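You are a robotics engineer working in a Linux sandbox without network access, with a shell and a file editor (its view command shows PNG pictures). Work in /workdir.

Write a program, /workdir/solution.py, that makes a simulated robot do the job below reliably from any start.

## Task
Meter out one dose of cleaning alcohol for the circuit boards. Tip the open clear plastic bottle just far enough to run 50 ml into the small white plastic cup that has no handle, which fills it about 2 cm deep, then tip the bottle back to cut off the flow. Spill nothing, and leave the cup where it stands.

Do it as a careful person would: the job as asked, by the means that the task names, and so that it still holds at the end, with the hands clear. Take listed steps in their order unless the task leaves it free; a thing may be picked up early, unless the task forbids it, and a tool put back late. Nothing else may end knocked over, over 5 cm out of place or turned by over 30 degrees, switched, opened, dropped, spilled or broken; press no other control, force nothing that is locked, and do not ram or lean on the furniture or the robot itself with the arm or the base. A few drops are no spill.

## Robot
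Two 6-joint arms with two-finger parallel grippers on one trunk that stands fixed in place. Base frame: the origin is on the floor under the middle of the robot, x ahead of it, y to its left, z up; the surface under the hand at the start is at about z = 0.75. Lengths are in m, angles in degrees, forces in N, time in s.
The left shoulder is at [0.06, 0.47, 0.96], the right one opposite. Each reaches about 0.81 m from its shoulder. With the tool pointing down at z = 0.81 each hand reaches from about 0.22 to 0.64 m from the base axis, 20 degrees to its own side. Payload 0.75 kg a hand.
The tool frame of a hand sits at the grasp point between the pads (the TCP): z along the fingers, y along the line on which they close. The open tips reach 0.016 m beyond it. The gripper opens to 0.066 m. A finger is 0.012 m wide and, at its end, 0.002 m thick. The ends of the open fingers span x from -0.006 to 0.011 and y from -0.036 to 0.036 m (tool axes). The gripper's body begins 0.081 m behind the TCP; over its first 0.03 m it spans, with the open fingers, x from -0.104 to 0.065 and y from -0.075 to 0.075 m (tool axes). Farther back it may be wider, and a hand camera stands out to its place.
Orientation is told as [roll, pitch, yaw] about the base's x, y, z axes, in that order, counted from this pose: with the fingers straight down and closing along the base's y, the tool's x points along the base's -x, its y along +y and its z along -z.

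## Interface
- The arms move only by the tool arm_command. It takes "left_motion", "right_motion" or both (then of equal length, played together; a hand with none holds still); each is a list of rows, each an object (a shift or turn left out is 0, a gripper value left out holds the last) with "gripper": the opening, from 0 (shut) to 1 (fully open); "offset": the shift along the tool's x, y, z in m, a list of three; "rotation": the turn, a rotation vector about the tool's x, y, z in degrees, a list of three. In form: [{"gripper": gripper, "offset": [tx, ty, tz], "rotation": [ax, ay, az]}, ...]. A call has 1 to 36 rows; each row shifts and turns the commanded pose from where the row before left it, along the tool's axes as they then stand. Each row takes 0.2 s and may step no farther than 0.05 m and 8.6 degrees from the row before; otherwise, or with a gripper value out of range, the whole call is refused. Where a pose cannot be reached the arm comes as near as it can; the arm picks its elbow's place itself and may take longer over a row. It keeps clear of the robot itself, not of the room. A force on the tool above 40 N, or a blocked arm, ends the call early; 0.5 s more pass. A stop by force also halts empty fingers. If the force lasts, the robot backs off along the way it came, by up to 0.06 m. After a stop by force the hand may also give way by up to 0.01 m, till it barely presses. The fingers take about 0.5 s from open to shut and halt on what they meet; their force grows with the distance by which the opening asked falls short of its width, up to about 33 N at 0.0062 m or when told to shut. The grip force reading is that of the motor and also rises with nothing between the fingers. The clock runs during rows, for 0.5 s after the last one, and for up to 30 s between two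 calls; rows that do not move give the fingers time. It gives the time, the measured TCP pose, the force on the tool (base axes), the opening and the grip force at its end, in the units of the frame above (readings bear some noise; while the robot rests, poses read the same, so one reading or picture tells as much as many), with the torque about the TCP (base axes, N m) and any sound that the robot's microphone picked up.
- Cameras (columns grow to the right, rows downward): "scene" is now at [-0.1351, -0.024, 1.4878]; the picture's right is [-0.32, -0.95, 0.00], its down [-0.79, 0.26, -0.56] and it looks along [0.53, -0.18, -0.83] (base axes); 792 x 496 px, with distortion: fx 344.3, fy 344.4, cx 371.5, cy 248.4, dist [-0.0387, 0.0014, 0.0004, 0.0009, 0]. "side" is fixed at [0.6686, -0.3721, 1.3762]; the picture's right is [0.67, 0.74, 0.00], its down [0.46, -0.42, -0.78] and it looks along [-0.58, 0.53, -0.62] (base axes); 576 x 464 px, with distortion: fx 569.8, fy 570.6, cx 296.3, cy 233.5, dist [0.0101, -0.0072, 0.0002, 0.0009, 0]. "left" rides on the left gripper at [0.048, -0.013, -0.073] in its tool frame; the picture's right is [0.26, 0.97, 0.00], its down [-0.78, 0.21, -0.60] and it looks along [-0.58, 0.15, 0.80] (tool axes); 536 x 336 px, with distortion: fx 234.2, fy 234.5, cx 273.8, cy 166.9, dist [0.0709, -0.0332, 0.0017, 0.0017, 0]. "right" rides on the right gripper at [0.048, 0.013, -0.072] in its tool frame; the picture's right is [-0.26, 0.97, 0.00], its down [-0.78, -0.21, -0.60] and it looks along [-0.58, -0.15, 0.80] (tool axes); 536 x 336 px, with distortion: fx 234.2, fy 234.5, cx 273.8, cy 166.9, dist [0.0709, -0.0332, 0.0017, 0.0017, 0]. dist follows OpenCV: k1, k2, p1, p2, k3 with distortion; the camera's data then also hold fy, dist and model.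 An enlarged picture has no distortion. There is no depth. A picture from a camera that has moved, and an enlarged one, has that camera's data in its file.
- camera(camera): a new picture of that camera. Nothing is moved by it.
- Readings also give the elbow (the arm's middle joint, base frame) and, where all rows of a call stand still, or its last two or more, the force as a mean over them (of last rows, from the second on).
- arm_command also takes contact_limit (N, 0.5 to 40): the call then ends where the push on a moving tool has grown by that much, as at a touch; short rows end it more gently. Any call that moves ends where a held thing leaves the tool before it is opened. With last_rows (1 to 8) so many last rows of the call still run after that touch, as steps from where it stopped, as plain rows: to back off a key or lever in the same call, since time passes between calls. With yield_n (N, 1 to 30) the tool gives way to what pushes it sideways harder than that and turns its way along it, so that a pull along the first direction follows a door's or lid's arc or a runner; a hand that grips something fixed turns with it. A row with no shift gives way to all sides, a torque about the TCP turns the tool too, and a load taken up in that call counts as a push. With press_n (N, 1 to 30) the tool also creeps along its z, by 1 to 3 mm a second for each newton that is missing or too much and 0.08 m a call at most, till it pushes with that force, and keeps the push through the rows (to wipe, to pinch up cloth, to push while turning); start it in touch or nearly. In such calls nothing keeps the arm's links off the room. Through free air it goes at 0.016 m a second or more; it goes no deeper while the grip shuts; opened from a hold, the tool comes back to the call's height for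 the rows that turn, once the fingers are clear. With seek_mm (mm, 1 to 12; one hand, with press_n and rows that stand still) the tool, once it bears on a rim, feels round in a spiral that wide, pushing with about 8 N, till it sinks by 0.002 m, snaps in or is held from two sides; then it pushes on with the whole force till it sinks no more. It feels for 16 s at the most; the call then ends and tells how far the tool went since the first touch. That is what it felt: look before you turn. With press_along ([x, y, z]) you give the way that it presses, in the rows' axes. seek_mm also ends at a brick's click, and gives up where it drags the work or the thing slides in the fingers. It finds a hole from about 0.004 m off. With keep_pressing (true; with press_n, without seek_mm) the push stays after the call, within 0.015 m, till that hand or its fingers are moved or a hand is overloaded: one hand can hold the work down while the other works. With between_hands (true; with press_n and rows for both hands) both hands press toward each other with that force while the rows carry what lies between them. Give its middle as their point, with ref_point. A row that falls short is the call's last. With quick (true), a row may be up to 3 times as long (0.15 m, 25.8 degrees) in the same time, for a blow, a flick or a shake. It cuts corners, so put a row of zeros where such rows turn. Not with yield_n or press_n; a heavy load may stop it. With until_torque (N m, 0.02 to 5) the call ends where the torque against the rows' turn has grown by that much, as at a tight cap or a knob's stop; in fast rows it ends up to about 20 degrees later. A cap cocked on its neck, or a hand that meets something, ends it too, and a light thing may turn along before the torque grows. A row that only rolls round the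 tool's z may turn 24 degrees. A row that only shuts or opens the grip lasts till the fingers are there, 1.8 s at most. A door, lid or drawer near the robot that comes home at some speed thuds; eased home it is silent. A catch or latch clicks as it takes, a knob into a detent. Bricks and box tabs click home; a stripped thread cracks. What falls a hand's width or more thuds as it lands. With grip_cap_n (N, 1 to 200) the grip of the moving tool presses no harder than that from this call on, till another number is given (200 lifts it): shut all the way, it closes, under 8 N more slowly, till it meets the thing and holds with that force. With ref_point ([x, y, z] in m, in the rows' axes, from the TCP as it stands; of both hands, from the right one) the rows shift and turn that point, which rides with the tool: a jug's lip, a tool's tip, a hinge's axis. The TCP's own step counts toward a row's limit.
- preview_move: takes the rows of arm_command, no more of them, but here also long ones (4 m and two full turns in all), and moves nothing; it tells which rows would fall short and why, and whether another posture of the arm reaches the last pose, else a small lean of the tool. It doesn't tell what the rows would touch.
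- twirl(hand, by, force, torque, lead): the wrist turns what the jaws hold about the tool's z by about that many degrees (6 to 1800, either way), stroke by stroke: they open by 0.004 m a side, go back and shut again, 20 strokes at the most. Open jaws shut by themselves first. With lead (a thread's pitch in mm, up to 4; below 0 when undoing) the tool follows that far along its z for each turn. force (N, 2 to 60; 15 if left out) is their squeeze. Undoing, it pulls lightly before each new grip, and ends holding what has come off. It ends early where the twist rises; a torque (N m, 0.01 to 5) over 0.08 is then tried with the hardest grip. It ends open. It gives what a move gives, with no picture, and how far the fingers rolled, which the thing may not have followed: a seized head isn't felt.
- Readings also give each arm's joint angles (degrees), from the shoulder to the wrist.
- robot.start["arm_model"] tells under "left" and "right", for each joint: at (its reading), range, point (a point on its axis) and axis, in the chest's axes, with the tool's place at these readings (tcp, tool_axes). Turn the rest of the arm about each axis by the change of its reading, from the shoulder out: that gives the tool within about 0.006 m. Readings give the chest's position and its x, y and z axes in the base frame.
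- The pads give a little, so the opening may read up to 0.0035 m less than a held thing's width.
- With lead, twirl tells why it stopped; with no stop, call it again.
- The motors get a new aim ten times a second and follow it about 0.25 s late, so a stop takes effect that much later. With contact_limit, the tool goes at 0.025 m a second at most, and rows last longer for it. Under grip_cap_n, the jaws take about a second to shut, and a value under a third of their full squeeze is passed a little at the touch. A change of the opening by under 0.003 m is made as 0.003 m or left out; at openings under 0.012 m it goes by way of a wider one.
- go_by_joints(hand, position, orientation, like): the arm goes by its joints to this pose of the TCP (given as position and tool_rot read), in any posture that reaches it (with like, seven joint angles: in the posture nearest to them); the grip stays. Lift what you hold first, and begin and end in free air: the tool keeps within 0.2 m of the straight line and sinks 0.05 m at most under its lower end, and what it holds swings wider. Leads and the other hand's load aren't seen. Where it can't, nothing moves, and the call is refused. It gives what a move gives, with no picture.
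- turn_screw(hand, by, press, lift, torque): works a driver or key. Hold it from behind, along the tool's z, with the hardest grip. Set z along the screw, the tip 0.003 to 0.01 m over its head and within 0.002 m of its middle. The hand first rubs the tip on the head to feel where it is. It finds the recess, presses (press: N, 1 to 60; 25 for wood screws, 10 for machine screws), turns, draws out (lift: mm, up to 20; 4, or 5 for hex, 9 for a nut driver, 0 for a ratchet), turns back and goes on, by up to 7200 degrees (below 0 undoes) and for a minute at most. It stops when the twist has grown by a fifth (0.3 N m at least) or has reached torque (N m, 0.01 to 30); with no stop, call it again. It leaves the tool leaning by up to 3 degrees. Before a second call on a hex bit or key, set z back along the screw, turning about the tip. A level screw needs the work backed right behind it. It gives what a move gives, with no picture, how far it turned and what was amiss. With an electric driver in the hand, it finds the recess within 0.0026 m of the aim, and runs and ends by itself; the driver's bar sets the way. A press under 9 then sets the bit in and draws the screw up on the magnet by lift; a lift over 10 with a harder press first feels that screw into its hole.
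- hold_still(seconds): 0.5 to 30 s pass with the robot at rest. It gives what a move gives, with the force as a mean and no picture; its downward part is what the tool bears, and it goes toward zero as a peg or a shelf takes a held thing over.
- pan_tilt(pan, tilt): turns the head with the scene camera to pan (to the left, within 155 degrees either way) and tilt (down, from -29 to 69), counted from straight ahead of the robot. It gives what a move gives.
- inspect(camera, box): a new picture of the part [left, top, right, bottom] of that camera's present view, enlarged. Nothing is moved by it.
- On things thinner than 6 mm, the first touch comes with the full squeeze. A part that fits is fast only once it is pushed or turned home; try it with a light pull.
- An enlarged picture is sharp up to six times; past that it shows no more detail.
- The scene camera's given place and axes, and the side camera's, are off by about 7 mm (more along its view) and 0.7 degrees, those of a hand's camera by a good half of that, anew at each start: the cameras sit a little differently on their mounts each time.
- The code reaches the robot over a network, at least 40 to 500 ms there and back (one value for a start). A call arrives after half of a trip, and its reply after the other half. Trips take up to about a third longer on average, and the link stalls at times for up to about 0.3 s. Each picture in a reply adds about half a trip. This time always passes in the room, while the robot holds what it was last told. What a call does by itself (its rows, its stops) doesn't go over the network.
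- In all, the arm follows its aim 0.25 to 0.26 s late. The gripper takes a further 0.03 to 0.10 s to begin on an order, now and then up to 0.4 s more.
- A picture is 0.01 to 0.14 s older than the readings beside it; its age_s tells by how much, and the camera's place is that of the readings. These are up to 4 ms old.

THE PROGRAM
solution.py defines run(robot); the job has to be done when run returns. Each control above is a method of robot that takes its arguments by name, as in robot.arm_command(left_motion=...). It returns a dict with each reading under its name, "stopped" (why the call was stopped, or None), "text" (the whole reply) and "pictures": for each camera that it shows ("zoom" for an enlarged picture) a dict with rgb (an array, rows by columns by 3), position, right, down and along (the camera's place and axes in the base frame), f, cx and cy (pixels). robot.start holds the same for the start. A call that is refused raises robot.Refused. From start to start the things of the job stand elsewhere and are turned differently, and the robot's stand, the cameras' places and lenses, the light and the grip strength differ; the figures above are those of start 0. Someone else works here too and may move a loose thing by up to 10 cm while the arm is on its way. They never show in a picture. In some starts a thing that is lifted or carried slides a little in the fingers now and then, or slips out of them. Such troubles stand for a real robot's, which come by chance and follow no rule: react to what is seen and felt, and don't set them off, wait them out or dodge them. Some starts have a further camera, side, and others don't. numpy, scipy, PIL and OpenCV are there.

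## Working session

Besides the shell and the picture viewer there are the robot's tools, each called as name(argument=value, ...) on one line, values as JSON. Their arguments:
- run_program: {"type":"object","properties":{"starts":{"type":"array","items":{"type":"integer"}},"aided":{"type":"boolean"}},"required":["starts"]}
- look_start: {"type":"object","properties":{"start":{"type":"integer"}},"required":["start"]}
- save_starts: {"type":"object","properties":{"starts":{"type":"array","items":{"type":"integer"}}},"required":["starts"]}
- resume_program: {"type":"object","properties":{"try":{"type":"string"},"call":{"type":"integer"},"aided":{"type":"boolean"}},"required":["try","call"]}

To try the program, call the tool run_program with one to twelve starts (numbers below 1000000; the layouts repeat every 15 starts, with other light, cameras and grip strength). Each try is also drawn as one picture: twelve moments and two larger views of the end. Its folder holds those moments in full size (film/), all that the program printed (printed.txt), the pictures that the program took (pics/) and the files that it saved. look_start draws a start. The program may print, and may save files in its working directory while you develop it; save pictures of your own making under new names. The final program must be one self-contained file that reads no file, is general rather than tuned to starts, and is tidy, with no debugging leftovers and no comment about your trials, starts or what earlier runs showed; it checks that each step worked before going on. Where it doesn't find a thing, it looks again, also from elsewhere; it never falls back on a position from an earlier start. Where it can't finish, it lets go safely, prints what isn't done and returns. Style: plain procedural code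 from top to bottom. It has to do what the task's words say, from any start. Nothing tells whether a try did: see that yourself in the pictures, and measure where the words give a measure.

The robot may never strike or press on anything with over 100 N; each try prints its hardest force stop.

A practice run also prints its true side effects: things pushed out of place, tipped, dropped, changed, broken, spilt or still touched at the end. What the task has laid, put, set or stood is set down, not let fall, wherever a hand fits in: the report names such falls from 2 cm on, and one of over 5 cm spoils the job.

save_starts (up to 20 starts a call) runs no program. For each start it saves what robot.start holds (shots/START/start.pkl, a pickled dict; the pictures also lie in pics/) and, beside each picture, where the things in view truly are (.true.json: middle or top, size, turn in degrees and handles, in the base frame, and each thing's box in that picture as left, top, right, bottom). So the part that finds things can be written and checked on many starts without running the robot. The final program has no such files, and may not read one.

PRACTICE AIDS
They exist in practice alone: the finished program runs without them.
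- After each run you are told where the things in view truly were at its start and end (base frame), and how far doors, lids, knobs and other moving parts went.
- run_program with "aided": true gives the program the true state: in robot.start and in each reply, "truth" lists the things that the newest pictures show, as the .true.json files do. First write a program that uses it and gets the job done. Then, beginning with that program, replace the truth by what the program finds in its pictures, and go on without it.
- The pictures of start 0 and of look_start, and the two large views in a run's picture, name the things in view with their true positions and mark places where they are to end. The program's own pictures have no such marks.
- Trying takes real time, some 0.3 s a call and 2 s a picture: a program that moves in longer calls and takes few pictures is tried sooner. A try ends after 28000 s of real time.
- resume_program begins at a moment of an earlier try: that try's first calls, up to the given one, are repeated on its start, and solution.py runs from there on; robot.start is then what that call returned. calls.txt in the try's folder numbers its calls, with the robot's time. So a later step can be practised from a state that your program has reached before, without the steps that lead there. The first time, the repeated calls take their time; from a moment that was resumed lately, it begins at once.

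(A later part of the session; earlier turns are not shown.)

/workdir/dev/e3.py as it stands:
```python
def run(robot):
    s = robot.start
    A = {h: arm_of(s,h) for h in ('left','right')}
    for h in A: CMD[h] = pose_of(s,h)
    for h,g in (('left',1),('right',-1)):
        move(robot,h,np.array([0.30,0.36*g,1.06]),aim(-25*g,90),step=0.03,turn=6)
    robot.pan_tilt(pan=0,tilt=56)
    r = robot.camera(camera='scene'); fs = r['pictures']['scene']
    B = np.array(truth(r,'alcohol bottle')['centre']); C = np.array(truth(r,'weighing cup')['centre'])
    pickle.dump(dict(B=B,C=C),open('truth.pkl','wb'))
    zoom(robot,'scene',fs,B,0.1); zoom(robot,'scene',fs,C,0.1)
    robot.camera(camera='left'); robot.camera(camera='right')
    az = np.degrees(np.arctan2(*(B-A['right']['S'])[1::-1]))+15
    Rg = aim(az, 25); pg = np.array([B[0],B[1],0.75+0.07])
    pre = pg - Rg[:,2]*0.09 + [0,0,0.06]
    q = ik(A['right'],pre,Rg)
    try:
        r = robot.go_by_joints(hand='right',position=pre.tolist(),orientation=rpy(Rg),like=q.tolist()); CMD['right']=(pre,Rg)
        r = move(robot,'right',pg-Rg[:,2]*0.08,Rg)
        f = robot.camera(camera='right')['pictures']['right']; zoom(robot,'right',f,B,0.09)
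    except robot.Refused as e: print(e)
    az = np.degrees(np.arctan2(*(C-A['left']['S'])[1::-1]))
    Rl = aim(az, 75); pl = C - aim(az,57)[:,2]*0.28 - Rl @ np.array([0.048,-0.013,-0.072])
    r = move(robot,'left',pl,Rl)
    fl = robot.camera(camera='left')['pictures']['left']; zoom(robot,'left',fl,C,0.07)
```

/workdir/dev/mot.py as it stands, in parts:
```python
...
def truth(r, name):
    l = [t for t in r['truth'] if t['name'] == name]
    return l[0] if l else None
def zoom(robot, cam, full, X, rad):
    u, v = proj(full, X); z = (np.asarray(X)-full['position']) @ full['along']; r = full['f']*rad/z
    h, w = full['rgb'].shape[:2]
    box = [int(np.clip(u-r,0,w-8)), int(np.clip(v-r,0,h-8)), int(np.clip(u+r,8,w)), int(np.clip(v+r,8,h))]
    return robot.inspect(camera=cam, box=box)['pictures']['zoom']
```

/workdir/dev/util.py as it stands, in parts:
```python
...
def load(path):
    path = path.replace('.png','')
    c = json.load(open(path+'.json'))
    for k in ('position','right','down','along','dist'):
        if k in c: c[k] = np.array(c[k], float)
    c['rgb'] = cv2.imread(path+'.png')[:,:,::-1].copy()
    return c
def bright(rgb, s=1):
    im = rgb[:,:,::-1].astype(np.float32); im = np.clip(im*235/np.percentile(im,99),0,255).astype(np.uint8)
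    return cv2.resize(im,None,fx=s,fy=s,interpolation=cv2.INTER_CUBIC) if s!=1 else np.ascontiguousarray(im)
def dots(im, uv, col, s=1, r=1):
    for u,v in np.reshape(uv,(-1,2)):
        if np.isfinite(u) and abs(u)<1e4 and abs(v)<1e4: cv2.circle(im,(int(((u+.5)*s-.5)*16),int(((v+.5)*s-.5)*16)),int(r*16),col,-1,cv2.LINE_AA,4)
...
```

```bash
mkdir -p /workdir/src; cd /workdir/src
cat > a_head.py <<'E'
"""Meter one dose of alcohol from the open bottle into the white cup.

One hand grips the bottle and tips it about its lip. The camera of the other
hand watches where the lip is and how high the liquid stands in the cup.
Lengths are in m, angles in degrees, volumes in ml.
"""
import cv2
import numpy as np
from scipy.ndimage import gaussian_filter1d, map_coordinates
from scipy.optimize import least_squares
from scipy.spatial.transform import Rotation

DOSE = 50.0
TABLE = 0.75
UP = np.array([0.0, 0.0, 1.0])
OTHER = {"left": "right", "right": "left"}
SIDE = {"left": 1, "right": -1}

# The cup: a cone. Radii and heights over its foot.
CUP_FOOT_R, CUP_RIM_R, CUP_H = 0.0302, 0.040, 0.0548
CUP_FLOOR_R, CUP_FLOOR_Z, CUP_MOUTH_R = 0.0272, 0.0028, 0.0367

# The bottle: a label with a blue stripe at its top, and a blue ring on the neck.
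BOTTLE_R, BOTTLE_H, MOUTH_R = 0.0283, 0.138, 0.012
LABEL_Z, STRIPE_Z = 0.0278, (0.0759, 0.0831)
RING_R, RING_Z, RING_TUBE = 0.0132, 0.1207, 0.0014

# The grip: its height on the bottle, the hand's pitch, where the bottle's axis
# crosses the pads (tool frame), and the squeeze in N.
GRIP_Z, GRIP_PITCH, GRIP_POINT, GRIP_FORCE = 0.068, 25.0, np.array([0.004, 0.0, -0.003]), 25.0
STANDOFFS = (0.09, 0.06, 0.035, 0.015, 0.0)
HOVER, CARRY = 0.12, 0.10


class Trouble(Exception):
    """A step did not work."""


# ---------------------------------------------------------------- geometry

def unit(v):
    return v / np.linalg.norm(v, axis=-1, keepdims=True)


def rx(angle):
    c, s = np.cos(np.radians(angle)), np.sin(np.radians(angle))
    return np.array([[1, 0, 0], [0, c, -s], [0, s, c]])


def ry(angle):
    c, s = np.cos(np.radians(angle)), np.sin(np.radians(angle))
    return np.array([[c, 0, s], [0, 1, 0], [-s, 0, c]])


def rz(angle):
    c, s = np.cos(np.radians(angle)), np.sin(np.radians(angle))
    return np.array([[c, -s, 0], [s, c, 0], [0, 0, 1]])


def turn_by(vector):
    return Rotation.from_rotvec(vector, degrees=True).as_matrix()


def turn_of(matrix):
    return Rotation.from_matrix(matrix).as_rotvec(degrees=True)


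def angle_between(a, b):
    return np.degrees(np.arccos(np.clip(a @ b, -1, 1)))


def turn_onto(a, b):
    """The least rotation that takes the direction a to b."""
    normal = np.cross(a, b)
    return turn_by(normal / (np.linalg.norm(normal) + 1e-12) * angle_between(a, b))


def aim(azimuth, pitch):
    """Tool axes with the fingers along that azimuth, pitched down, closing level."""
    return rz(azimuth) @ ry(pitch + 90)


def line(start, end, step, turn):
    """Poses (position, axes) in even steps from after start up to end."""
    shift, spin = end[0] - start[0], turn_of(start[1].T @ end[1])
    count = int(max(np.linalg.norm(shift) / step, np.linalg.norm(spin) / turn)) + 1
    return [(start[0] + shift * k / count, start[1] @ turn_by(spin * k / count))
            for k in range(1, count + 1)]


# ---------------------------------------------------------------- the arms

def arm_sizes(start, hand):
    model = start["arm_model"][hand]
    points = np.array(model["point"])
    upper = points[3] - points[1]
    return {"shoulder": points[1] + start["chest position"],
            "upper": np.linalg.norm(upper),
            "fore": np.linalg.norm(points[5] - points[3]),
            "hand": np.linalg.norm(model["tcp"] - points[5]),
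            "raise": model["at"][1] + np.degrees(np.arcsin(unit(upper)[2]))}


def links(arm, joints):
    """The elbow, the wrist and the tool's pose at these six joint angles."""
    swing, lift, bend, roll, flex, spin = joints
    elbow = arm["shoulder"] + (rz(swing) @ ry(lift - arm["raise"]))[:, 0] * arm["upper"]
    fore = rz(swing) @ ry(lift + bend - 90)
    wrist = elbow + fore[:, 0] * arm["fore"]
    axes = fore @ rx(roll) @ ry(flex) @ rx(spin) @ ry(90)
    return elbow, wrist, (wrist + axes[:, 2] * arm["hand"], axes)


def joints_for(arm, pose):
    """Joint angles for a tool pose (elbow up, wrist flexed forward), and the reach to spare."""
    a, b = arm["upper"], arm["fore"]
    reach = pose[0] - pose[1][:, 2] * arm["hand"] - arm["shoulder"]
    length = np.linalg.norm(reach)
    swing = np.degrees(np.arctan2(reach[1], reach[0]))
    rise = np.degrees(np.arcsin(reach[2] / length))
    at_shoulder, at_wrist = np.degrees(np.arccos(np.clip(
        [(a * a + length ** 2 - b * b) / (2 * a * length),
         (b * b + length ** 2 - a * a) / (2 * b * length)], -1, 1)))
    lift, slope = arm["raise"] - rise - at_shoulder, at_wrist - rise
    m = (rz(swing) @ ry(slope)).T @ pose[1] @ ry(-90)
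    roll, flex, spin = np.degrees([np.arctan2(m[1, 0], -m[2, 0]), np.arccos(np.clip(m[0, 0], -1, 1)),
                                   np.arctan2(m[0, 1], m[0, 2])])
    return np.array([swing, lift, slope + 90 - lift, roll, flex, spin]), a + b - length


def sweep(arm, start, end, step):
    """Poses after start up to end, with each joint turning evenly, by step at most."""
    first, last = joints_for(arm, start)[0], joints_for(arm, end)[0]
    count = int(np.max(np.abs(last - first) / [0.5, 0.5, 0.5, 1, 1, 1]) / step) + 1
    return [links(arm, first + (last - first) * k / count)[2] for k in range(1, count + 1)]


def park_pose(hand):
    """High and to the side, out of the scene camera's way."""
    return np.array([0.30, 0.36 * SIDE[hand], TABLE + 0.31]), aim(-25 * SIDE[hand], 90)


def pose_of(reply, hand):
    axes = Rotation.from_euler("xyz", reply[hand + "_tool_rot"], degrees=True).as_matrix()
    return np.array(reply[hand + "_position"]), axes @ ry(180)


def play(bot, hand, poses, gripper=None, **options):
    """Command these poses, one a row. bot["goal"] follows what has been commanded."""
    rows, (position, axes) = [], bot["goal"][hand]
    for pose in poses:
        rows.append({"offset": (axes.T @ (pose[0] - position)).tolist(),
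                     "rotation": turn_of(axes.T @ pose[1]).tolist()})
        if gripper is not None:
            rows[-1]["gripper"] = gripper
        position, axes = pose
    for first in range(0, len(rows), 36):
        reply = bot["robot"].arm_command(**{hand + "_motion": rows[first:first + 36]}, **options)
        bot["reply"] = reply
        if reply["stopped"]:
            bot["goal"][hand] = pose_of(reply, hand)
            raise Trouble(f"the {hand} arm was stopped ({reply['stopped']})")
        bot["goal"][hand] = poses[min(first + 36, len(poses)) - 1]


def move(bot, hand, pose, step=0.02, turn=5.0):
    play(bot, hand, line(bot["goal"][hand], pose, step, turn))


def swing_to(bot, hand, pose):
    """Take an empty hand a long way through free air, and check that it got there."""
    poses, last = [], bot["goal"][hand]
    for between in sweep(bot["arm"][hand], last, pose, 5.0):
        poses += line(last, between, 0.04, 8.0)
        last = between
    play(bot, hand, poses)
    if np.linalg.norm(pose_of(bot["reply"], hand)[0] - pose[0]) > 0.05:
        raise Trouble(f"the {hand} hand did not get where it was sent")


def steer(bot, hand, pose, step=0.01, turn=2.0):
    """Move by the difference between the pose that is read and this one, which makes up for sag."""
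    now, goal = pose_of(bot["reply"], hand), bot["goal"][hand]
    move(bot, hand, (goal[0] + pose[0] - now[0], pose[1] @ now[1].T @ goal[1]), step, turn)


E
cat > b_vis.py <<'E'
# ---------------------------------------------------------------- pictures

# What is expected across an edge: the inner side is bluer, lighter, darker, or just different.
BLUER, LIGHTER, DARKER, DIFFERENT = range(4)


def project(picture, points):
    d = points - picture["position"]
    depth = np.maximum(d @ picture["along"], 1e-3)
    x, y = d @ picture["right"] / depth, d @ picture["down"] / depth
    if "dist" in picture:
        k1, k2, p1, p2, k3 = picture["dist"]
        r2 = np.minimum(x * x + y * y, 2.2)
        k = 1 + r2 * (k1 + r2 * (k2 + r2 * k3))
        x, y = (x * k + 2 * p1 * x * y + p2 * (r2 + 2 * x * x),
                y * k + p1 * (r2 + 2 * y * y) + 2 * p2 * x * y)
    return np.stack([picture["cx"] + picture["f"] * x,
                     picture["cy"] + picture.get("fy", picture["f"]) * y], -1)


def scale_at(picture, point):
    """Pixels per metre at that point."""
    return picture["f"] / max((point - picture["position"]) @ picture["along"], 0.03)


def take(bot, camera):
    bot["reply"] = bot["robot"].camera(camera=camera)
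    return bot["reply"]["pictures"][camera]


def enlarge(bot, camera, whole, centre, radius):
    """A new, enlarged picture of what lies within radius of centre in the view `whole`."""
    height, width = whole["rgb"].shape[:2]
    half = min(radius * scale_at(whole, centre), height / 2 - 1)
    u, v = np.clip(project(whole, centre), half, [width - 1 - half, height - 1 - half])
    bot["reply"] = bot["robot"].inspect(
        camera=camera, box=[int(u - half), int(v - half), int(u + half), int(v + half)])
    return bot["reply"]["pictures"]["zoom"]


def channels(picture, blur):
    """Lightness and blueness, both logarithmic so that exposure and colour cast drop out."""
    rgb = cv2.GaussianBlur(picture["rgb"].astype(np.float32), (0, 0), blur) + 6
    return np.log(rgb.mean(2)), np.log(rgb[..., 2] / rgb[..., 0])


def sample(image, pixels):
    return map_coordinates(image, [pixels[..., 1], pixels[..., 0]], order=1, cval=np.nan)


def contrast(images, pixels, normals, kinds, gap):
    """How well each of these places shows an edge of its kind."""
    light, blue = (sample(im, pixels - gap * normals) - sample(im, pixels + gap * normals)
                   for im in images)
    both = np.hypot(light, blue)
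    return np.nan_to_num(np.select([kinds == BLUER, kinds == LIGHTER, kinds == DARKER],
                                   [np.minimum(both, 2 * blue), light, -light], both))


def edge_points(points, tangents, outward, kind):
    """Rows of ten numbers: a point on an edge, the edge's direction, the way out, its kind."""
    parts = [np.broadcast_to(part, points.shape) for part in (points, tangents, outward)]
    return np.column_stack(parts + [np.full(len(points), kind)])


def around(first, last, count):
    """Radial and tangential directions at even angles about the z axis."""
    a = np.radians(np.linspace(first, last, count))
    return np.c_[np.cos(a), np.sin(a), 0 * a], np.c_[-np.sin(a), np.cos(a), 0 * a]


def arc(radius, z, first, last, count, out, kind):
    radial, tangent = around(first, last, count)
    return edge_points(radius * radial + z * UP, tangent, out[0] * radial + out[1] * UP, kind)


def flanks(low, high, angle, count, kind):
    """Both outlines of a cone between two (radius, height) pairs."""
    sides = []
    for radial in around(-angle, angle, 2)[0]:
        a, b = (r * radial + z * UP for r, z in (low, high))
        sides.append(edge_points(np.linspace(a, b, count), b - a, radial, kind))
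    return np.vstack(sides)


def cup_edges(eye):
    """The cup's edges as seen from eye, which lies in the x-z plane of the cup's own frame."""
    slope = (CUP_RIM_R - CUP_FOOT_R) / CUP_H
    side = np.degrees(np.arccos(np.clip((CUP_FOOT_R + slope * eye[2]) / eye[0], -0.95, 0.95)))
    low, high = ((CUP_FOOT_R + slope * z, z) for z in (0.005, 0.046))
    return np.vstack([arc(CUP_RIM_R, CUP_H, side + 5, 355 - side, 60, (1, 0), BLUER),
                      arc(CUP_FOOT_R, 0, 8 - side, side - 8, 22, (1, 0), BLUER),
                      flanks(low, high, side, 10, BLUER),
                      arc(CUP_MOUTH_R, CUP_H, -45, 45, 22, (-1, 0), LIGHTER)])


def bottle_edges(eye):
    """The same for the bottle: stripe, label and neck ring."""
    side = np.degrees(np.arccos(min(BOTTLE_R / eye[0], 0.95)))
    low, high = STRIPE_Z
    radial, tangent = around(-105, 105, 22)
    ring = RING_R * radial + RING_Z * UP
    across = unit(np.cross(tangent, eye - ring))
    return np.vstack([arc(BOTTLE_R, low, 8 - side, side - 8, 28, (0, -1), BLUER),
                      arc(BOTTLE_R, high, 8 - side, side - 8, 28, (0, 1), BLUER),
                      arc(BOTTLE_R, LABEL_Z, 10 - side, side - 10, 12, (0, -1), DIFFERENT),
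                      flanks((BOTTLE_R, LABEL_Z + 0.003), (BOTTLE_R, low - 0.002), side, 12, DIFFERENT),
                      flanks((BOTTLE_R, low + 0.001), (BOTTLE_R, high - 0.001), side, 4, BLUER),
                      edge_points(ring + RING_TUBE * across, tangent, across, BLUER),
                      edge_points(ring - RING_TUBE * across, tangent, -across, BLUER)])


def finger_edges():
    """The outline of both open fingertips in the tool frame."""
    corners = np.array([[0.0106, 0.0314, 0.0124], [0.0001, 0.0320, 0.0137],
                        [-0.0094, 0.0339, -0.020], [0.0152, 0.0462, -0.015]])
    edges = []
    for mirror in ([1, 1, 1], [1, -1, 1]):
        for a, b, count, out in ((0, 1, 6, [0, -0.5, 1]), (1, 2, 12, [-1, 0, 0]), (0, 3, 12, [1, 0.5, 0])):
            first, last = corners[a] * mirror, corners[b] * mirror
            points = np.linspace(first, last, count + 2)[1:-1]
            edges.append(edge_points(points, last - first, np.multiply(out, mirror), DARKER))
    return np.vstack(edges)


def lay(picture, edges, origin, axes):
    """Put edges into a picture: their points, pixels, outward normals and kinds."""
    points = origin + edges[:, :3] @ axes.T
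    pixels = project(picture, points)
    along, out = (project(picture, points + 1e-4 * edges[:, k:k + 3] @ axes.T) - pixels for k in (3, 6))
    normals = unit(along[:, ::-1] * [1, -1] + 1e-12)
    normals *= np.sign((out * normals).sum(1, keepdims=True))
    return points, pixels, normals, edges[:, 9]


def facing(picture, foot, axis):
    """A frame on a round thing: z along its axis, x toward the camera."""
    to_eye = picture["position"] - foot
    x = unit(to_eye - axis * (to_eye @ axis))
    return np.column_stack([x, np.cross(axis, x), axis])


def lay_round(picture, model, foot, axis):
    axes = facing(picture, foot, axis)
    return lay(picture, model((picture["position"] - foot) @ axes), foot, axes)


def grid(*spans):
    """All points of a grid; each span is (half width, step)."""
    ticks = [np.arange(-round(half / step), round(half / step) + 1) * step for half, step in spans]
    return np.stack(np.meshgrid(*ticks, indexing="ij"), -1).reshape(-1, len(spans))


def shift_scores(picture, images, laid, shifts, gap, most=0.25):
    """How well laid edges match the picture when moved by each of these shifts."""
    points, _, normals, kinds = laid
    pixels = project(picture, points + shifts[:, None])
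    return np.clip(contrast(images, pixels, normals, kinds, gap), -0.8 * most, most).mean(1)


def snap(images, pixels, normals, kinds, reach):
    """The distance along each normal to the best edge within reach, and whether there is one."""
    steps = np.arange(-reach, reach + 0.01, 0.5)
    score = contrast(images, pixels[:, None] + steps[:, None] * normals[:, None],
                     normals[:, None], kinds[:, None], 1.0)
    best = np.argmax((score * (1 - 0.4 * (steps / reach) ** 2))[:, 1:-1], 1) + 1
    a, b, c = (score[np.arange(len(best)), best + k] for k in (-1, 0, 1))
    fine = np.clip(0.5 * (a - c) / np.minimum(a - 2 * b + c, -1e-6), -1, 1)
    return steps[best] + 0.5 * fine, (b > 0.05) & (b >= a) & (b >= c)


def fit(picture, model, foot, axis, reaches, depth_sd, tilt_sd):
    """Refine the foot and the axis of a round thing, seeking its edges within each reach in turn.

    Also returns the share of the edges in view that the picture bears out.
    """
    images, first_foot, first_axis = channels(picture, 1.0), foot, axis
    sight = unit(foot - picture["position"])
    for reach in reaches:
        reach = max(2.5, reach * scale_at(picture, foot))
        points, pixels, normals, kinds = lay_round(picture, model, foot, axis)
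        offsets, found = snap(images, pixels, normals, kinds, reach)
        across, middle = facing(picture, foot, axis)[:, :2], points.mean(0)

        def moved(x, things):
            return (things - middle) @ turn_by(across @ x[3:]).T + middle + x[:3] / 1000

        def misfit(x):
            miss = ((project(picture, moved(x, points)) - pixels) * normals).sum(1) - offsets
            miss = miss[found] / max(0.7, reach / 5)
            shift = moved(x, foot) - first_foot
            return np.r_[np.sign(miss) * np.sqrt(np.log1p(miss ** 2)), shift / 0.03, shift @ sight / depth_sd,
                         (turn_by(across @ x[3:]) @ axis - first_axis) / np.radians(tilt_sd)]

        x = least_squares(misfit, np.zeros(5), max_nfev=15).x
        foot, axis = moved(x, foot), turn_by(across @ x[3:]) @ axis
    _, pixels, normals, kinds = lay_round(picture, model, foot, axis)
    offsets, found = snap(images, pixels, normals, kinds, 4.0)
    in_view = np.isfinite(sample(images[0], pixels)).sum()
    return foot, axis, (found & (np.abs(offsets) < 1.6)).sum() / max(in_view, len(pixels) / 2)


def locate(picture, model, foot, axis, span, depth, tilt_sd):
    """Seek a round thing up to span across the view and depth along it from where it is expected."""
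    scale = scale_at(picture, foot + 0.05 * axis)
    sight = unit(foot + 0.05 * axis - picture["position"])
    across = unit(np.cross(picture["down"], sight))
    shifts = grid((span, 0.003), (span, 0.003), (depth, 0.012)) @ [across, np.cross(sight, across), sight]
    scores = shift_scores(picture, channels(picture, max(1.0, 0.001 * scale)),
                          lay_round(picture, model, foot, axis), shifts, max(1.5, 0.0018 * scale))
    return fit(picture, model, foot + shifts[np.argmax(scores)], axis,
               (0.005, 0.003, 0.002, 0.001), max(depth, 0.002), tilt_sd)


def table_candidates(picture, model, count):
    """The places on the table where the picture looks most like the thing, best first."""
    images, shifts = channels(picture, 0.9), grid((0.048, 0.004), (0.048, 0.004), (0, 1))
    feet, scores = [], []
    for tile in grid((0.2, 0.1), (0.4, 0.1), (0, 1)) + [0.4, 0, TABLE]:
        feet.append(tile + shifts)
        scores.append(shift_scores(picture, images, lay_round(picture, model, tile, UP), shifts, 1.2))
    feet, scores, best = np.vstack(feet), np.concatenate(scores), []
    for _ in range(count):
        best.append(feet[np.argmax(scores)])
        scores[np.linalg.norm(feet - best[-1], axis=1) < 0.04] = -1
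    return best


def camera_offset(replies, hand):
    """How far a hand's camera sits from its stated place (tool frame), from its view of the fingers."""
    def scores(shifts, blur, gap):
        total = 0
        for reply in replies:
            picture, (position, axes) = reply["pictures"][hand], pose_of(reply, hand)
            total += shift_scores(picture, channels(picture, blur), lay(picture, finger_edges(), position, axes),
                                  shifts @ axes.T, gap, 0.7)
        return total

    shifts = grid(*[(0.011, 0.001)] * 3)
    shifts = shifts[np.argmax(scores(shifts, 1.0, 2.0))] + grid(*[(0.002, 0.0004)] * 3)
    return -shifts[np.argmax(scores(shifts, 0.8, 1.2))]


E
cat > /workdir/dev/v1.py <<'E'
from util import *
import glob,pickle,time
for f in ('a_head','b_vis'): exec(open(f'../src/{f}.py').read())
np.set_printoptions(precision=4,suppress=True,linewidth=200)
def show(c,model,foot,axis,s=1):
    im=bright(c['rgb'],s); P,uv,n,k=lay_round(c,model,foot,axis); off,ok=snap(channels(c,1.0),uv,n,k,4.0); g=ok&(abs(off)<1.6)
    dots(im,uv[g],(0,255,0),s); dots(im,uv[~g],(0,0,255),s); return im
if __name__=='__main__':
  ims=[]
  for d in sorted(glob.glob('../runs/006_*')):
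    T=pickle.load(open(d+'/truth.pkl','rb')); c=load(glob.glob(d+'/pics/005_scene.png')[0]); z=sorted(glob.glob(d+'/pics/*zoom.png'))
    for m,k,zi in ((bottle_edges,'B',0),(cup_edges,'C',1)):
        t=time.time(); cand=table_candidates(c,m,4); t=time.time()-t
        zc=load(z[zi]); f,a,s=locate(zc,m,cand[0],UP,0.012,0,2.0)
        o=[locate(load(z[1-zi]),m,np.r_[T['C' if k=='B' else 'B'][:2],.75],UP,0.03,0,2.0)[2]]
        print(d[-2:],k,[int(1000*np.linalg.norm((x-T[k])[:2])) for x in cand],'%.1fs'%t,(f-np.r_[T[k][:2],.75])*1000,round(s,2),np.round(o,2))
    r=sorted(glob.glob(d+'/pics/*right.png'))
    if len(r)>2:
        c=load(r[2]); B=np.r_[T['B'][:2],.75]; t=time.time(); f,a,s=locate(c,bottle_edges,B,UP,0.036,0.024,6.0); print('   hand',(f+a*.07-B-UP*.07)*1000,a,round(s,2),'%.2fs'%(time.time()-t)); ims.append(show(c,bottle_edges,f,a))
    st=pickle.load(open('../shots/0/start.pkl','rb'))
  tile(ims,3,'/tmp/m.png'); print(zc['rgb'].shape, load(z[-1])['rgb'].shape)
E
cd /workdir/dev; python3 v1.py
```

```text
21 B [5, 660, 240, 371] 0.6s [-4.8866 -3.7523 -1.3677] 0.72 [0.22]
21 C [6, 383, 538, 192] 0.5s [-0.7279 -5.5907 -8.344 ] 0.93 [0.15]
   hand [ 16.8713 -10.5194   4.2349] [-0.0097 -0.0174  0.9998] 0.89 0.12s
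22 B [5, 105, 281, 584] 0.6s [-0.7166 -4.4423 -2.2141] 0.81 [0.12]
22 C [7, 458, 449, 104] 0.5s [ 6.2994 -5.7257 -6.5823] 0.94 [0.17]
   hand [-11.4201   3.2464   1.3983] [-0.0009 -0.0016  1.    ] 0.87 0.11s
23 B [210, 13, 379, 580] 0.6s [ 183.5155 -101.6808   -1.088 ] 0.07 [0.24]
23 C [12, 542, 530, 189] 0.5s [ 6.4322 -9.8433  1.7092] 0.96 [0.11]
   hand [1.1739 6.6914 0.2238] [0.0134 0.0084 0.9999] 0.8 0.12s
24 B [10, 358, 185, 322] 0.6s [8.2886 6.3481 0.7343] 0.76 [0.14]
24 C [17, 492, 447, 271] 0.5s [8.2775 7.1698 2.8078] 0.91 [0.19]
   hand [-9.5737  7.9943 -0.5427] [0.0139 0.0172 0.9998] 0.81 0.13s
25 B [9, 284, 119, 186] 0.6s [-0.1692 10.589   1.1074] 0.73 [0.12]
25 C [18, 508, 506, 116] 0.5s [-1.1701 12.305   9.5967] 0.93 [0.15]
   hand [ 1.4169 -8.6346 -2.9737] [0.0051 0.0551 0.9985] 0.9 0.12s
26 B [13, 131, 568, 321] 0.6s [ 9.3193 -0.127  -0.1011] 0.73 [0.18]
26 C [8, 397, 377, 153] 0.5s [4.0435 0.3078 3.5427] 0.86 [0.17]
   hand [ 14.301  -15.1681   0.0951] [ 0.024  -0.0015  0.9997] 0.9 0.11s
27 B [17, 361, 170, 314] 0.6s [10.7669 12.1125 -0.4819] 0.72 [0.18]
27 C [24, 456, 449, 94] 0.5s [14.9067 14.1355  3.3903] 0.59 [0.21]
   hand [13.191  -4.7902  5.4505] [-0.0086  0.0071  0.9999] 0.81 0.11s
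28 B [3, 201, 259, 179] 0.6s [ 3.0503 -1.7284 -3.0802] 0.76 [0.25]
28 C [2, 429, 389, 241] 0.5s [ 3.5544 -3.5888 -6.4061] 0.87 [0.23]
   hand [ 15.1707 -19.8719   2.6322] [ 0.0533 -0.0697  0.9961] 0.86 0.12s
(498, 792, 3) (332, 536, 3)
```

View /tmp/m.png

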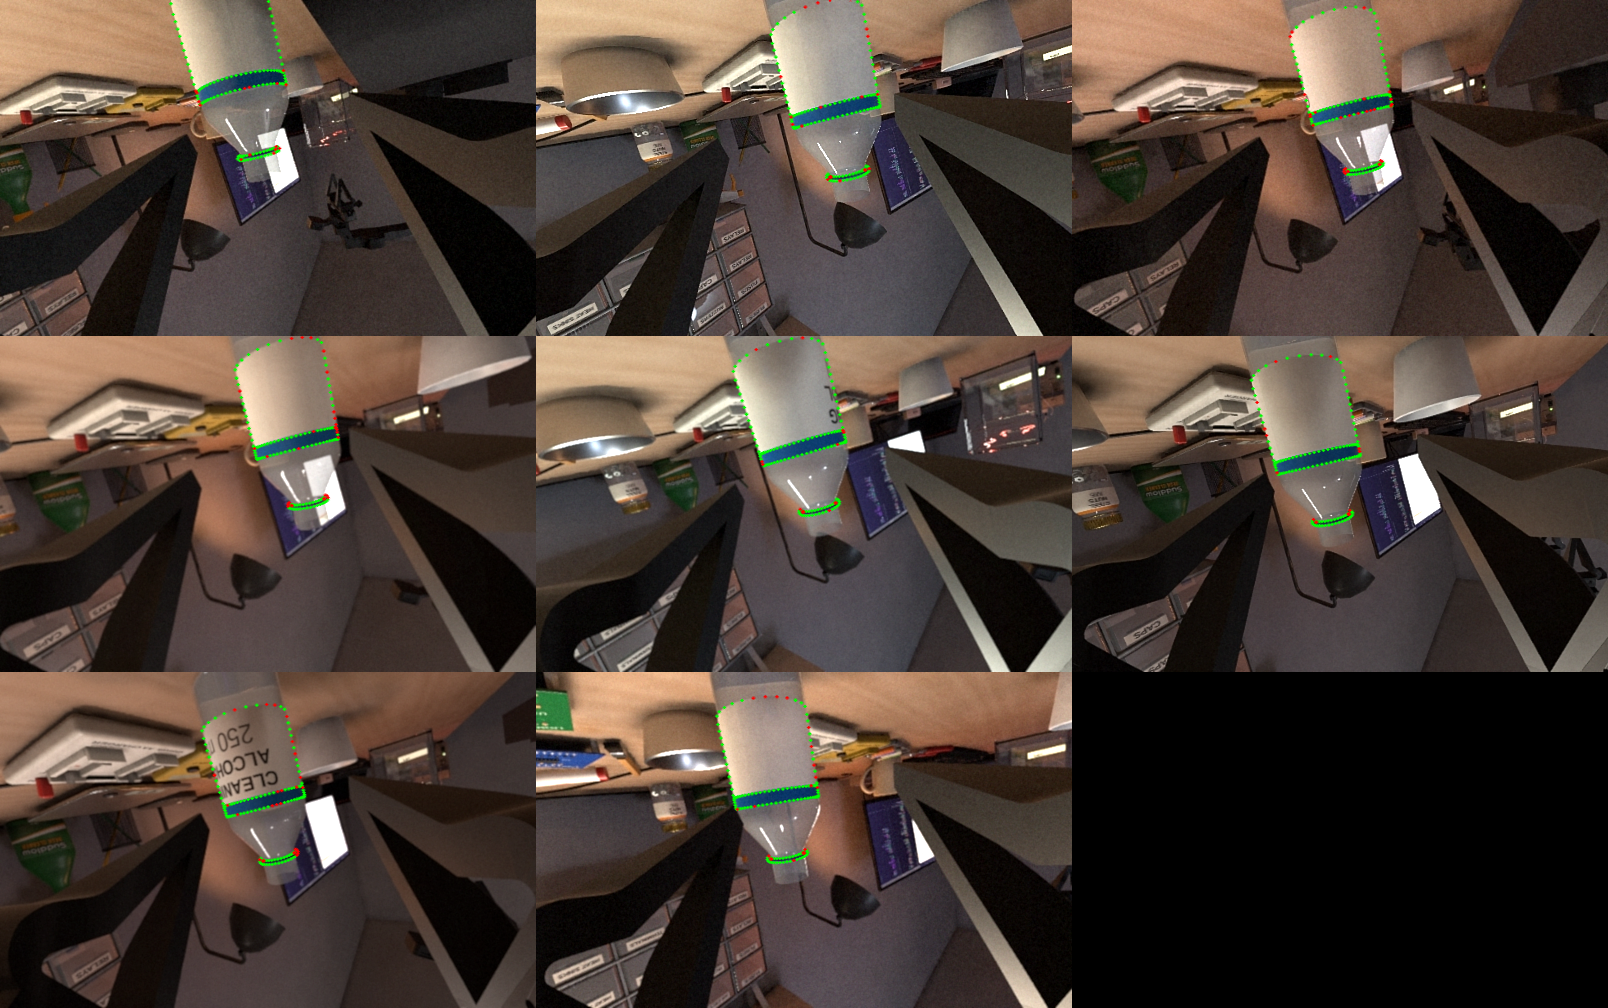

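```bash
cd /workdir/src
cat > c_plan.py <<'E'
# ---------------------------------------------------------------- planning

# Balls (x, y, z, radius in the tool frame) that cover a hand with its fingers and camera.
HAND_BALLS = np.array([[0, 0.036, 0, 0.016], [0, -0.036, 0, 0.016],
                       [0.003, 0.046, -0.045, 0.024], [0.003, -0.046, -0.045, 0.024],
                       [0, 0.045, -0.097, 0.033], [0, -0.045, -0.097, 0.033],
                       [-0.076, 0, -0.098, 0.035], [0.042, 0, -0.092, 0.025],
                       [0, 0, -0.145, 0.04], [0, 0, -0.2, 0.045]])
# Balls (height, radius) along the bottle, and the front edge and top of the robot's own deck.
BOTTLE_BALLS = np.array([[0.018, 0.031], [0.05, 0.03], [0.08, 0.03], [0.112, 0.017], [0.13, 0.014]])
DECK_X, DECK_Z = 0.18, 0.82
# A hand's camera in the tool frame (its y goes with the hand's side).
CAMERA_AT = np.array([0.048, -0.013, -0.072])
# A plan with this much room everywhere is as good as any; with less than the least it is not used.
AMPLE_ROOM, LEAST_ROOM = 0.03, 0.002


def level_grip():
    """The bottle's foot and axis in the tool frame when it is gripped as intended."""
    axis = aim(0, GRIP_PITCH)[2]
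    return GRIP_POINT - GRIP_Z * axis, axis


def hold_pose(held, foot, axes):
    """The tool pose that gives a bottle, which sits in the hand as `held`, this foot and these axes."""
    tool = axes @ aim(0, GRIP_PITCH) @ turn_onto(held[1], level_grip()[1])
    return foot - tool @ held[0], tool


def backed_off(pose, distance, rise=0.0):
    return pose[0] - distance * pose[1][:, 2] + rise * UP, pose[1]


def lip_place(plan, tilt):
    """Where the lip belongs at that tilt: high enough for the foot, and short of the cup's middle."""
    foot_room = np.interp(tilt, [0, 45, 70], [CARRY, 0.05, 0.03])
    height = foot_room + BOTTLE_H * np.cos(np.radians(tilt)) + (BOTTLE_R - MOUTH_R) * np.sin(np.radians(tilt))
    short = np.interp(tilt, [0, 45, 60], [0.085, 0.03, 0.012])
    return plan["cup"] + max(height, CUP_H + 0.024) * UP - short * rz(plan["toward"])[:, 0]


def tipped(plan, tilt):
    """The foot and the axes of the bottle when it is tipped that far toward the cup."""
    axes = rz(plan["toward"]) @ ry(tilt)
    return lip_place(plan, tilt) - axes @ [MOUTH_R, 0, BOTTLE_H], axes @ rz(-plan["twist"])


def bottle_balls(foot, axis):
    return np.c_[foot + BOTTLE_BALLS[:, :1] * axis, BOTTLE_BALLS[:, 1]]


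def arm_room(arm, pose, things):
    """Balls that cover the arm in this pose, and the room it has in its joints and over the furniture."""
    joints, spare = joints_for(arm, pose)
    _, lift, _, roll, flex, spin = joints
    elbow, wrist, _ = links(arm, joints)
    centres = np.vstack([pose[0] + HAND_BALLS[:, :3] @ pose[1].T, np.linspace(wrist, elbow, 6)[1:]])
    radii = np.r_[HAND_BALLS[:, 3], [0.04] * 5]
    x, y, z = centres.T
    # Small things may lie beyond the bottle and the cup, and tall ones well away from them.
    far, left, right = max(t[0] for t in things), max(t[1] for t in things), min(t[1] for t in things)
    ground = TABLE + np.maximum.reduce([np.interp(x - far, [0.02, 0.05, 0.13, 0.2], [0.008, 0.03, 0.04, 0.11]),
                                        np.interp(np.maximum(y - left, right - y), [0.2, 0.28], [0, 0.17])])
    deck = np.hypot(np.maximum(x - DECK_X, 0), np.maximum(z - DECK_Z, 0))
    post = np.hypot(*(centres - arm["shoulder"])[:, :2].T)[:len(HAND_BALLS)].min() - 0.15
    degrees = min(68 - lift, 172 - abs(roll), flex - 8, 124 - flex, 172 - abs(spin))
    room = min(spare - 0.005, degrees / 400, post, (np.minimum(z - ground, deck) - radii).min())
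    return np.c_[centres, radii], room


def ball_gap(some, others):
    distances = np.linalg.norm(some[:, None, :3] - others[None, :, :3], axis=2)
    return (distances - some[:, None, 3] - others[None, :, 3]).min()


def sight_gap(eye, targets, balls):
    """How far the lines from the eye to the targets pass clear of the balls."""
    rays = targets - eye
    share = np.clip((balls[:, :3] - eye) @ rays.T / (rays ** 2).sum(1), 0, 1)
    nearest = eye + share[..., None] * rays
    return (np.linalg.norm(nearest - balls[:, None, :3], axis=2) - balls[:, None, 3]).min()


def path_room(arm, poses, things, obstacles):
    """The least room along poses; none if the wrist would have to flip over between two of them."""
    joints = np.array([joints_for(arm, pose)[0] for pose in poses])
    if np.abs(np.diff(joints, axis=0)).max(initial=0) > 70:
        return -1.0
    rooms = [arm_room(arm, pose, things) for pose in poses]
    return min(min(room, ball_gap(balls, obstacles)) for balls, room in rooms)


def grasp_options(arm, hand, bottle, cup):
    """(room, azimuth) of the sides from which this hand can take the bottle, best first."""
    things, cup_ball, options = (bottle, cup), np.r_[cup + 0.03 * UP, 0.047][None], []
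    for azimuth in range(-170, 180, 10):
        grip = hold_pose(level_grip(), bottle, rz(azimuth))
        hover = backed_off(grip, STANDOFFS[0], HOVER)
        room = path_room(arm, [hover, backed_off(grip, STANDOFFS[0]), grip, backed_off(grip, 0, CARRY)],
                         things, cup_ball)
        if room > LEAST_ROOM:
            way = sweep(arm, park_pose(hand), hover, 15.0)
            options.append((min(room, path_room(arm, way, things, bottle_balls(bottle, UP))), azimuth))
    return sorted((option for option in options if option[0] > LEAST_ROOM), reverse=True)


def pour_options(arm, bottle, cup):
    """(room, plan) of the ways in which this arm can tip the bottle over the cup, best first."""
    things, cup_ball, options = (bottle, cup), np.r_[cup + 0.025 * UP, 0.04][None], []
    for toward in range(-180, 180, 15):
        for twist in range(-75, 76, 15):
            plan = {"bottle": bottle, "cup": cup, "toward": toward, "twist": twist}
            foot = tipped(plan, 75)[0]
            room = min(foot[0] - BOTTLE_R - DECK_X, max(bottle[0], cup[0]) + 0.08 - foot[0])
            for tilts in ([102], [0], range(0, 103, 17)):
                if room > LEAST_ROOM:
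                    poses = [hold_pose(level_grip(), *tipped(plan, tilt)) for tilt in tilts]
                    room = min(room, path_room(arm, poses, things, cup_ball))
            if room > LEAST_ROOM:
                options.append((room, plan))
    return sorted(options, key=lambda option: -option[0])


def watch_centre(plan):
    return plan["cup"] + CUP_H * UP - 0.018 * rz(plan["toward"])[:, 0]


def watch_options(arms, hand, plan):
    """(merit, room, pose) of the places from which the other hand sees the lip and the cup's inner wall."""
    watcher, things, cup = OTHER[hand], (plan["bottle"], plan["cup"]), plan["cup"]
    bodies = {}
    for tilt in (0, 30, 60, 80, 98):
        foot, axes = tipped(plan, tilt)
        bodies[tilt] = (arm_room(arms[hand], hold_pose(level_grip(), foot, axes), things)[0],
                        bottle_balls(foot, axes[:, 2]))
    everything = np.vstack([balls for pair in bodies.values() for balls in pair])
    lens, options = CAMERA_AT * [1, SIDE[watcher], 1], []
    for azimuth in range(-180, 180, 15):
        wall = cup + 0.03 * around(azimuth - 35, azimuth + 35, 3)[0] + 0.02 * UP
        for slope, distance, lean in ((50, 0.27, 20), (50, 0.27, 38), (47, 0.33, 16), (43, 0.39, 14)):
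            axes = aim(azimuth, slope + lean)
            eye = watch_centre(plan) - distance * axes @ unit(ry(-lean)[:, 2] - [0, lens[1] / 0.096, 0])
            pose = (eye - axes @ lens, axes)
            balls, room = arm_room(arms[watcher], pose, things)
            if room < LEAST_ROOM:
                continue
            room = min(room, ball_gap(balls, everything) - 0.025)
            sight = min(min(sight_gap(eye, wall, np.vstack(bodies[tilt])) for tilt in (80, 98)),
                        min(sight_gap(eye, bodies[tilt][1][3:, :3], bodies[tilt][0]) - 0.02 for tilt in (60, 80, 98)))
            if room > LEAST_ROOM and sight > -0.01:
                options.append((min(room, AMPLE_ROOM) + min(sight, 0.012) - 0.05 * distance, room, pose))
    return sorted(options, key=lambda option: -option[0])


def make_plan(arms, bottle, cup):
    """Choose the hand, the side it grips from, the way it pours, and where the other hand watches from."""
    best, best_merit, things = None, -np.inf, (bottle, cup)
    cup_ball = np.r_[cup + 0.03 * UP, 0.047][None]
    for hand in ("right", "left"):
        grasps = grasp_options(arms[hand], hand, bottle, cup)[:5]
        for pour_room, plan in pour_options(arms[hand], bottle, cup)[:30] if grasps else []:
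            watches = watch_options(arms, hand, plan)
            if not watches:
                continue
            watch_merit, _, watch = watches[0]
            ready = hold_pose(level_grip(), *tipped(plan, 0))
            for grasp_room, azimuth in grasps:
                merit = watch_merit + min(pour_room, AMPLE_ROOM) + min(grasp_room, AMPLE_ROOM) + 0.1 * pour_room
                if merit <= best_merit:
                    break
                lifted = hold_pose(level_grip(), bottle + CARRY * UP, rz(azimuth))
                if path_room(arms[hand], [lifted] + line(lifted, ready, 0.04, 10), things, cup_ball) > LEAST_ROOM:
                    best, best_merit = dict(plan, hand=hand, azimuth=azimuth, watch=watch), merit
    if best is None:
        raise Trouble("no hand can reach both the bottle and the cup")
    return best


E
cat > /workdir/dev/p1.py <<'E'
from util import *
import glob,pickle,time,sys
for f in ('a_head','b_vis','c_plan'): exec(open(f'../src/{f}.py').read())
np.set_printoptions(precision=3,suppress=True,linewidth=200)
st=pickle.load(open('../shots/0/start.pkl','rb')); arms={h:arm_sizes(st,h) for h in OTHER}
L=[(.4,-.102,.35,.078),(.298,-.096,.377,.072),(.447,-.116,.285,.119),(.361,-.04,.449,.135),(.365,.036,.437,.157),(.473,-.258,.312,-.051),(.241,-.202,.283,.118),(.487,-.14,.46,.114),(.312,-.113,.299,.157),(.391,-.042,.278,.11),(.47,-.149,.487,.184),(.451,-.111,.408,.027),(.438,-.015,.446,.172),(.477,-.215,.307,.006),(.293,-.142,.459,.107)]
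def describe(B,C):
    t=time.time()
    try: p=make_plan(arms,B,C)
    except Trouble:
        return 'NONE '+str([(h,len(grasp_options(arms[h],h,B,C)),len(pour_options(arms[h],B,C))) for h in OTHER])
    t=time.time()-t; h=p['hand']
    g=[r for r,a in grasp_options(arms[h],h,B,C) if a==p['azimuth']][0]
    pr=[r for r,q in pour_options(arms[h],B,C) if (q['toward'],q['twist'])==(p['toward'],p['twist'])][0]
    m,wr,w=watch_options(arms,h,p)[0]; eye=w[0]+w[1]@CAMERA_AT; d=watch_centre(p)-eye
    return '%5s az %4d tow %4d tw %3d | watch az %4d d %.2f | room g %.3f p %.3f w %.3f sight %.3f %.1fs'%(h,p['azimuth'],p['toward'],p['twist'],np.degrees(np.arctan2(d[1],d[0])),np.linalg.norm(d),g,pr,wr,m-min(wr,.03)+.05*np.linalg.norm(d),t)
if __name__=='__main__':
    for h in OTHER:
        pose=pose_of(st,h); print(joints_for(arms[h],pose),st[h+'_joint angles'],links(arms[h],joints_for(arms[h],pose)[0])[2][0]-pose[0],abs(links(arms[h],joints_for(arms[h],pose)[0])[2][1]-pose[1]).max())
    for i,l in enumerate(L): print(i,l,describe(np.r_[l[:2],.75],np.r_[l[2:],.75]),flush=True)
E
cd /workdir/dev; python3 p1.py
```

```text
(array([-51.715,  15.929,  78.383,  -0.019,  86.469, -51.611]), np.float64(0.10105242626785704)) [51.7, 16.0, 0.0, 78.3, 0.1, 86.6, 51.6] [-0.  0.  0.] 1.1102230246251565e-16
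(array([51.763, 16.256, 77.737,  0.004, 86.647, 51.661]), np.float64(0.0992167261960819)) [51.7, 16.2, 0.0, 77.8, 0.1, 86.7, 51.6] [-0.  0.  0.] 2.220446049250313e-16
0 (0.4, -0.102, 0.35, 0.078) right az   20 tow  105 tw  60 | watch az -138 d 0.27 | room g 0.038 p 0.018 w 0.042 sight 0.012 1.5s
1 (0.298, -0.096, 0.377, 0.072)  left az  -90 tow  -45 tw  30 | watch az   86 d 0.27 | room g 0.038 p 0.030 w 0.037 sight 0.004 1.6s
2 (0.447, -0.116, 0.285, 0.119)  left az  -80 tow  -75 tw  30 | watch az   56 d 0.27 | room g 0.021 p 0.030 w 0.029 sight 0.004 1.4s
3 (0.361, -0.04, 0.449, 0.135)  left az  -80 tow  -30 tw  30 | watch az   99 d 0.39 | room g 0.038 p 0.030 w 0.032 sight 0.007 1.1s
4 (0.365, 0.036, 0.437, 0.157)  left az  -70 tow  -45 tw  30 | watch az   85 d 0.33 | room g 0.020 p 0.030 w 0.035 sight 0.005 1.1s
5 (0.473, -0.258, 0.312, -0.051) right az  -10 tow   75 tw  45 | watch az -123 d 0.27 | room g 0.038 p 0.023 w 0.033 sight -0.005 1.2s
6 (0.241, -0.202, 0.283, 0.118)  left az -110 tow  -75 tw  30 | watch az   56 d 0.27 | room g 0.010 p 0.030 w 0.029 sight 0.004 0.8s
7 (0.487, -0.14, 0.46, 0.114) right az   10 tow  -30 tw -60 | watch az -123 d 0.27 | room g 0.038 p 0.018 w 0.037 sight 0.007 1.2s
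8 (0.312, -0.113, 0.299, 0.157)  left az  -90 tow  -90 tw  30 | watch az   40 d 0.33 | room g 0.035 p 0.030 w 0.054 sight 0.005 1.1s
9 (0.391, -0.042, 0.278, 0.11)  left az  -90 tow  -75 tw  30 | watch az   56 d 0.27 | room g 0.035 p 0.030 w 0.031 sight 0.004 1.4s
10 (0.47, -0.149, 0.487, 0.184)  left az  -70 tow  -30 tw  30 | watch az   84 d 0.39 | room g 0.005 p 0.030 w 0.035 sight 0.002 1.1s
11 (0.451, -0.111, 0.408, 0.027) right az   20 tow    0 tw -30 | watch az -123 d 0.27 | room g 0.038 p 0.030 w 0.037 sight 0.004 1.7s
12 (0.438, -0.015, 0.446, 0.172)  left az  -70 tow  -45 tw  30 | watch az   84 d 0.39 | room g 0.035 p 0.030 w 0.065 sight 0.007 1.1s
13 (0.477, -0.215, 0.307, 0.006) right az    0 tow   90 tw  45 | watch az -138 d 0.27 | room g 0.038 p 0.023 w 0.032 sight 0.010 1.1s
14 (0.293, -0.142, 0.459, 0.107)  left az  -90 tow  -30 tw  30 | watch az   99 d 0.39 | room g 0.038 p 0.030 w 0.039 sight 0.007 1.1s
```

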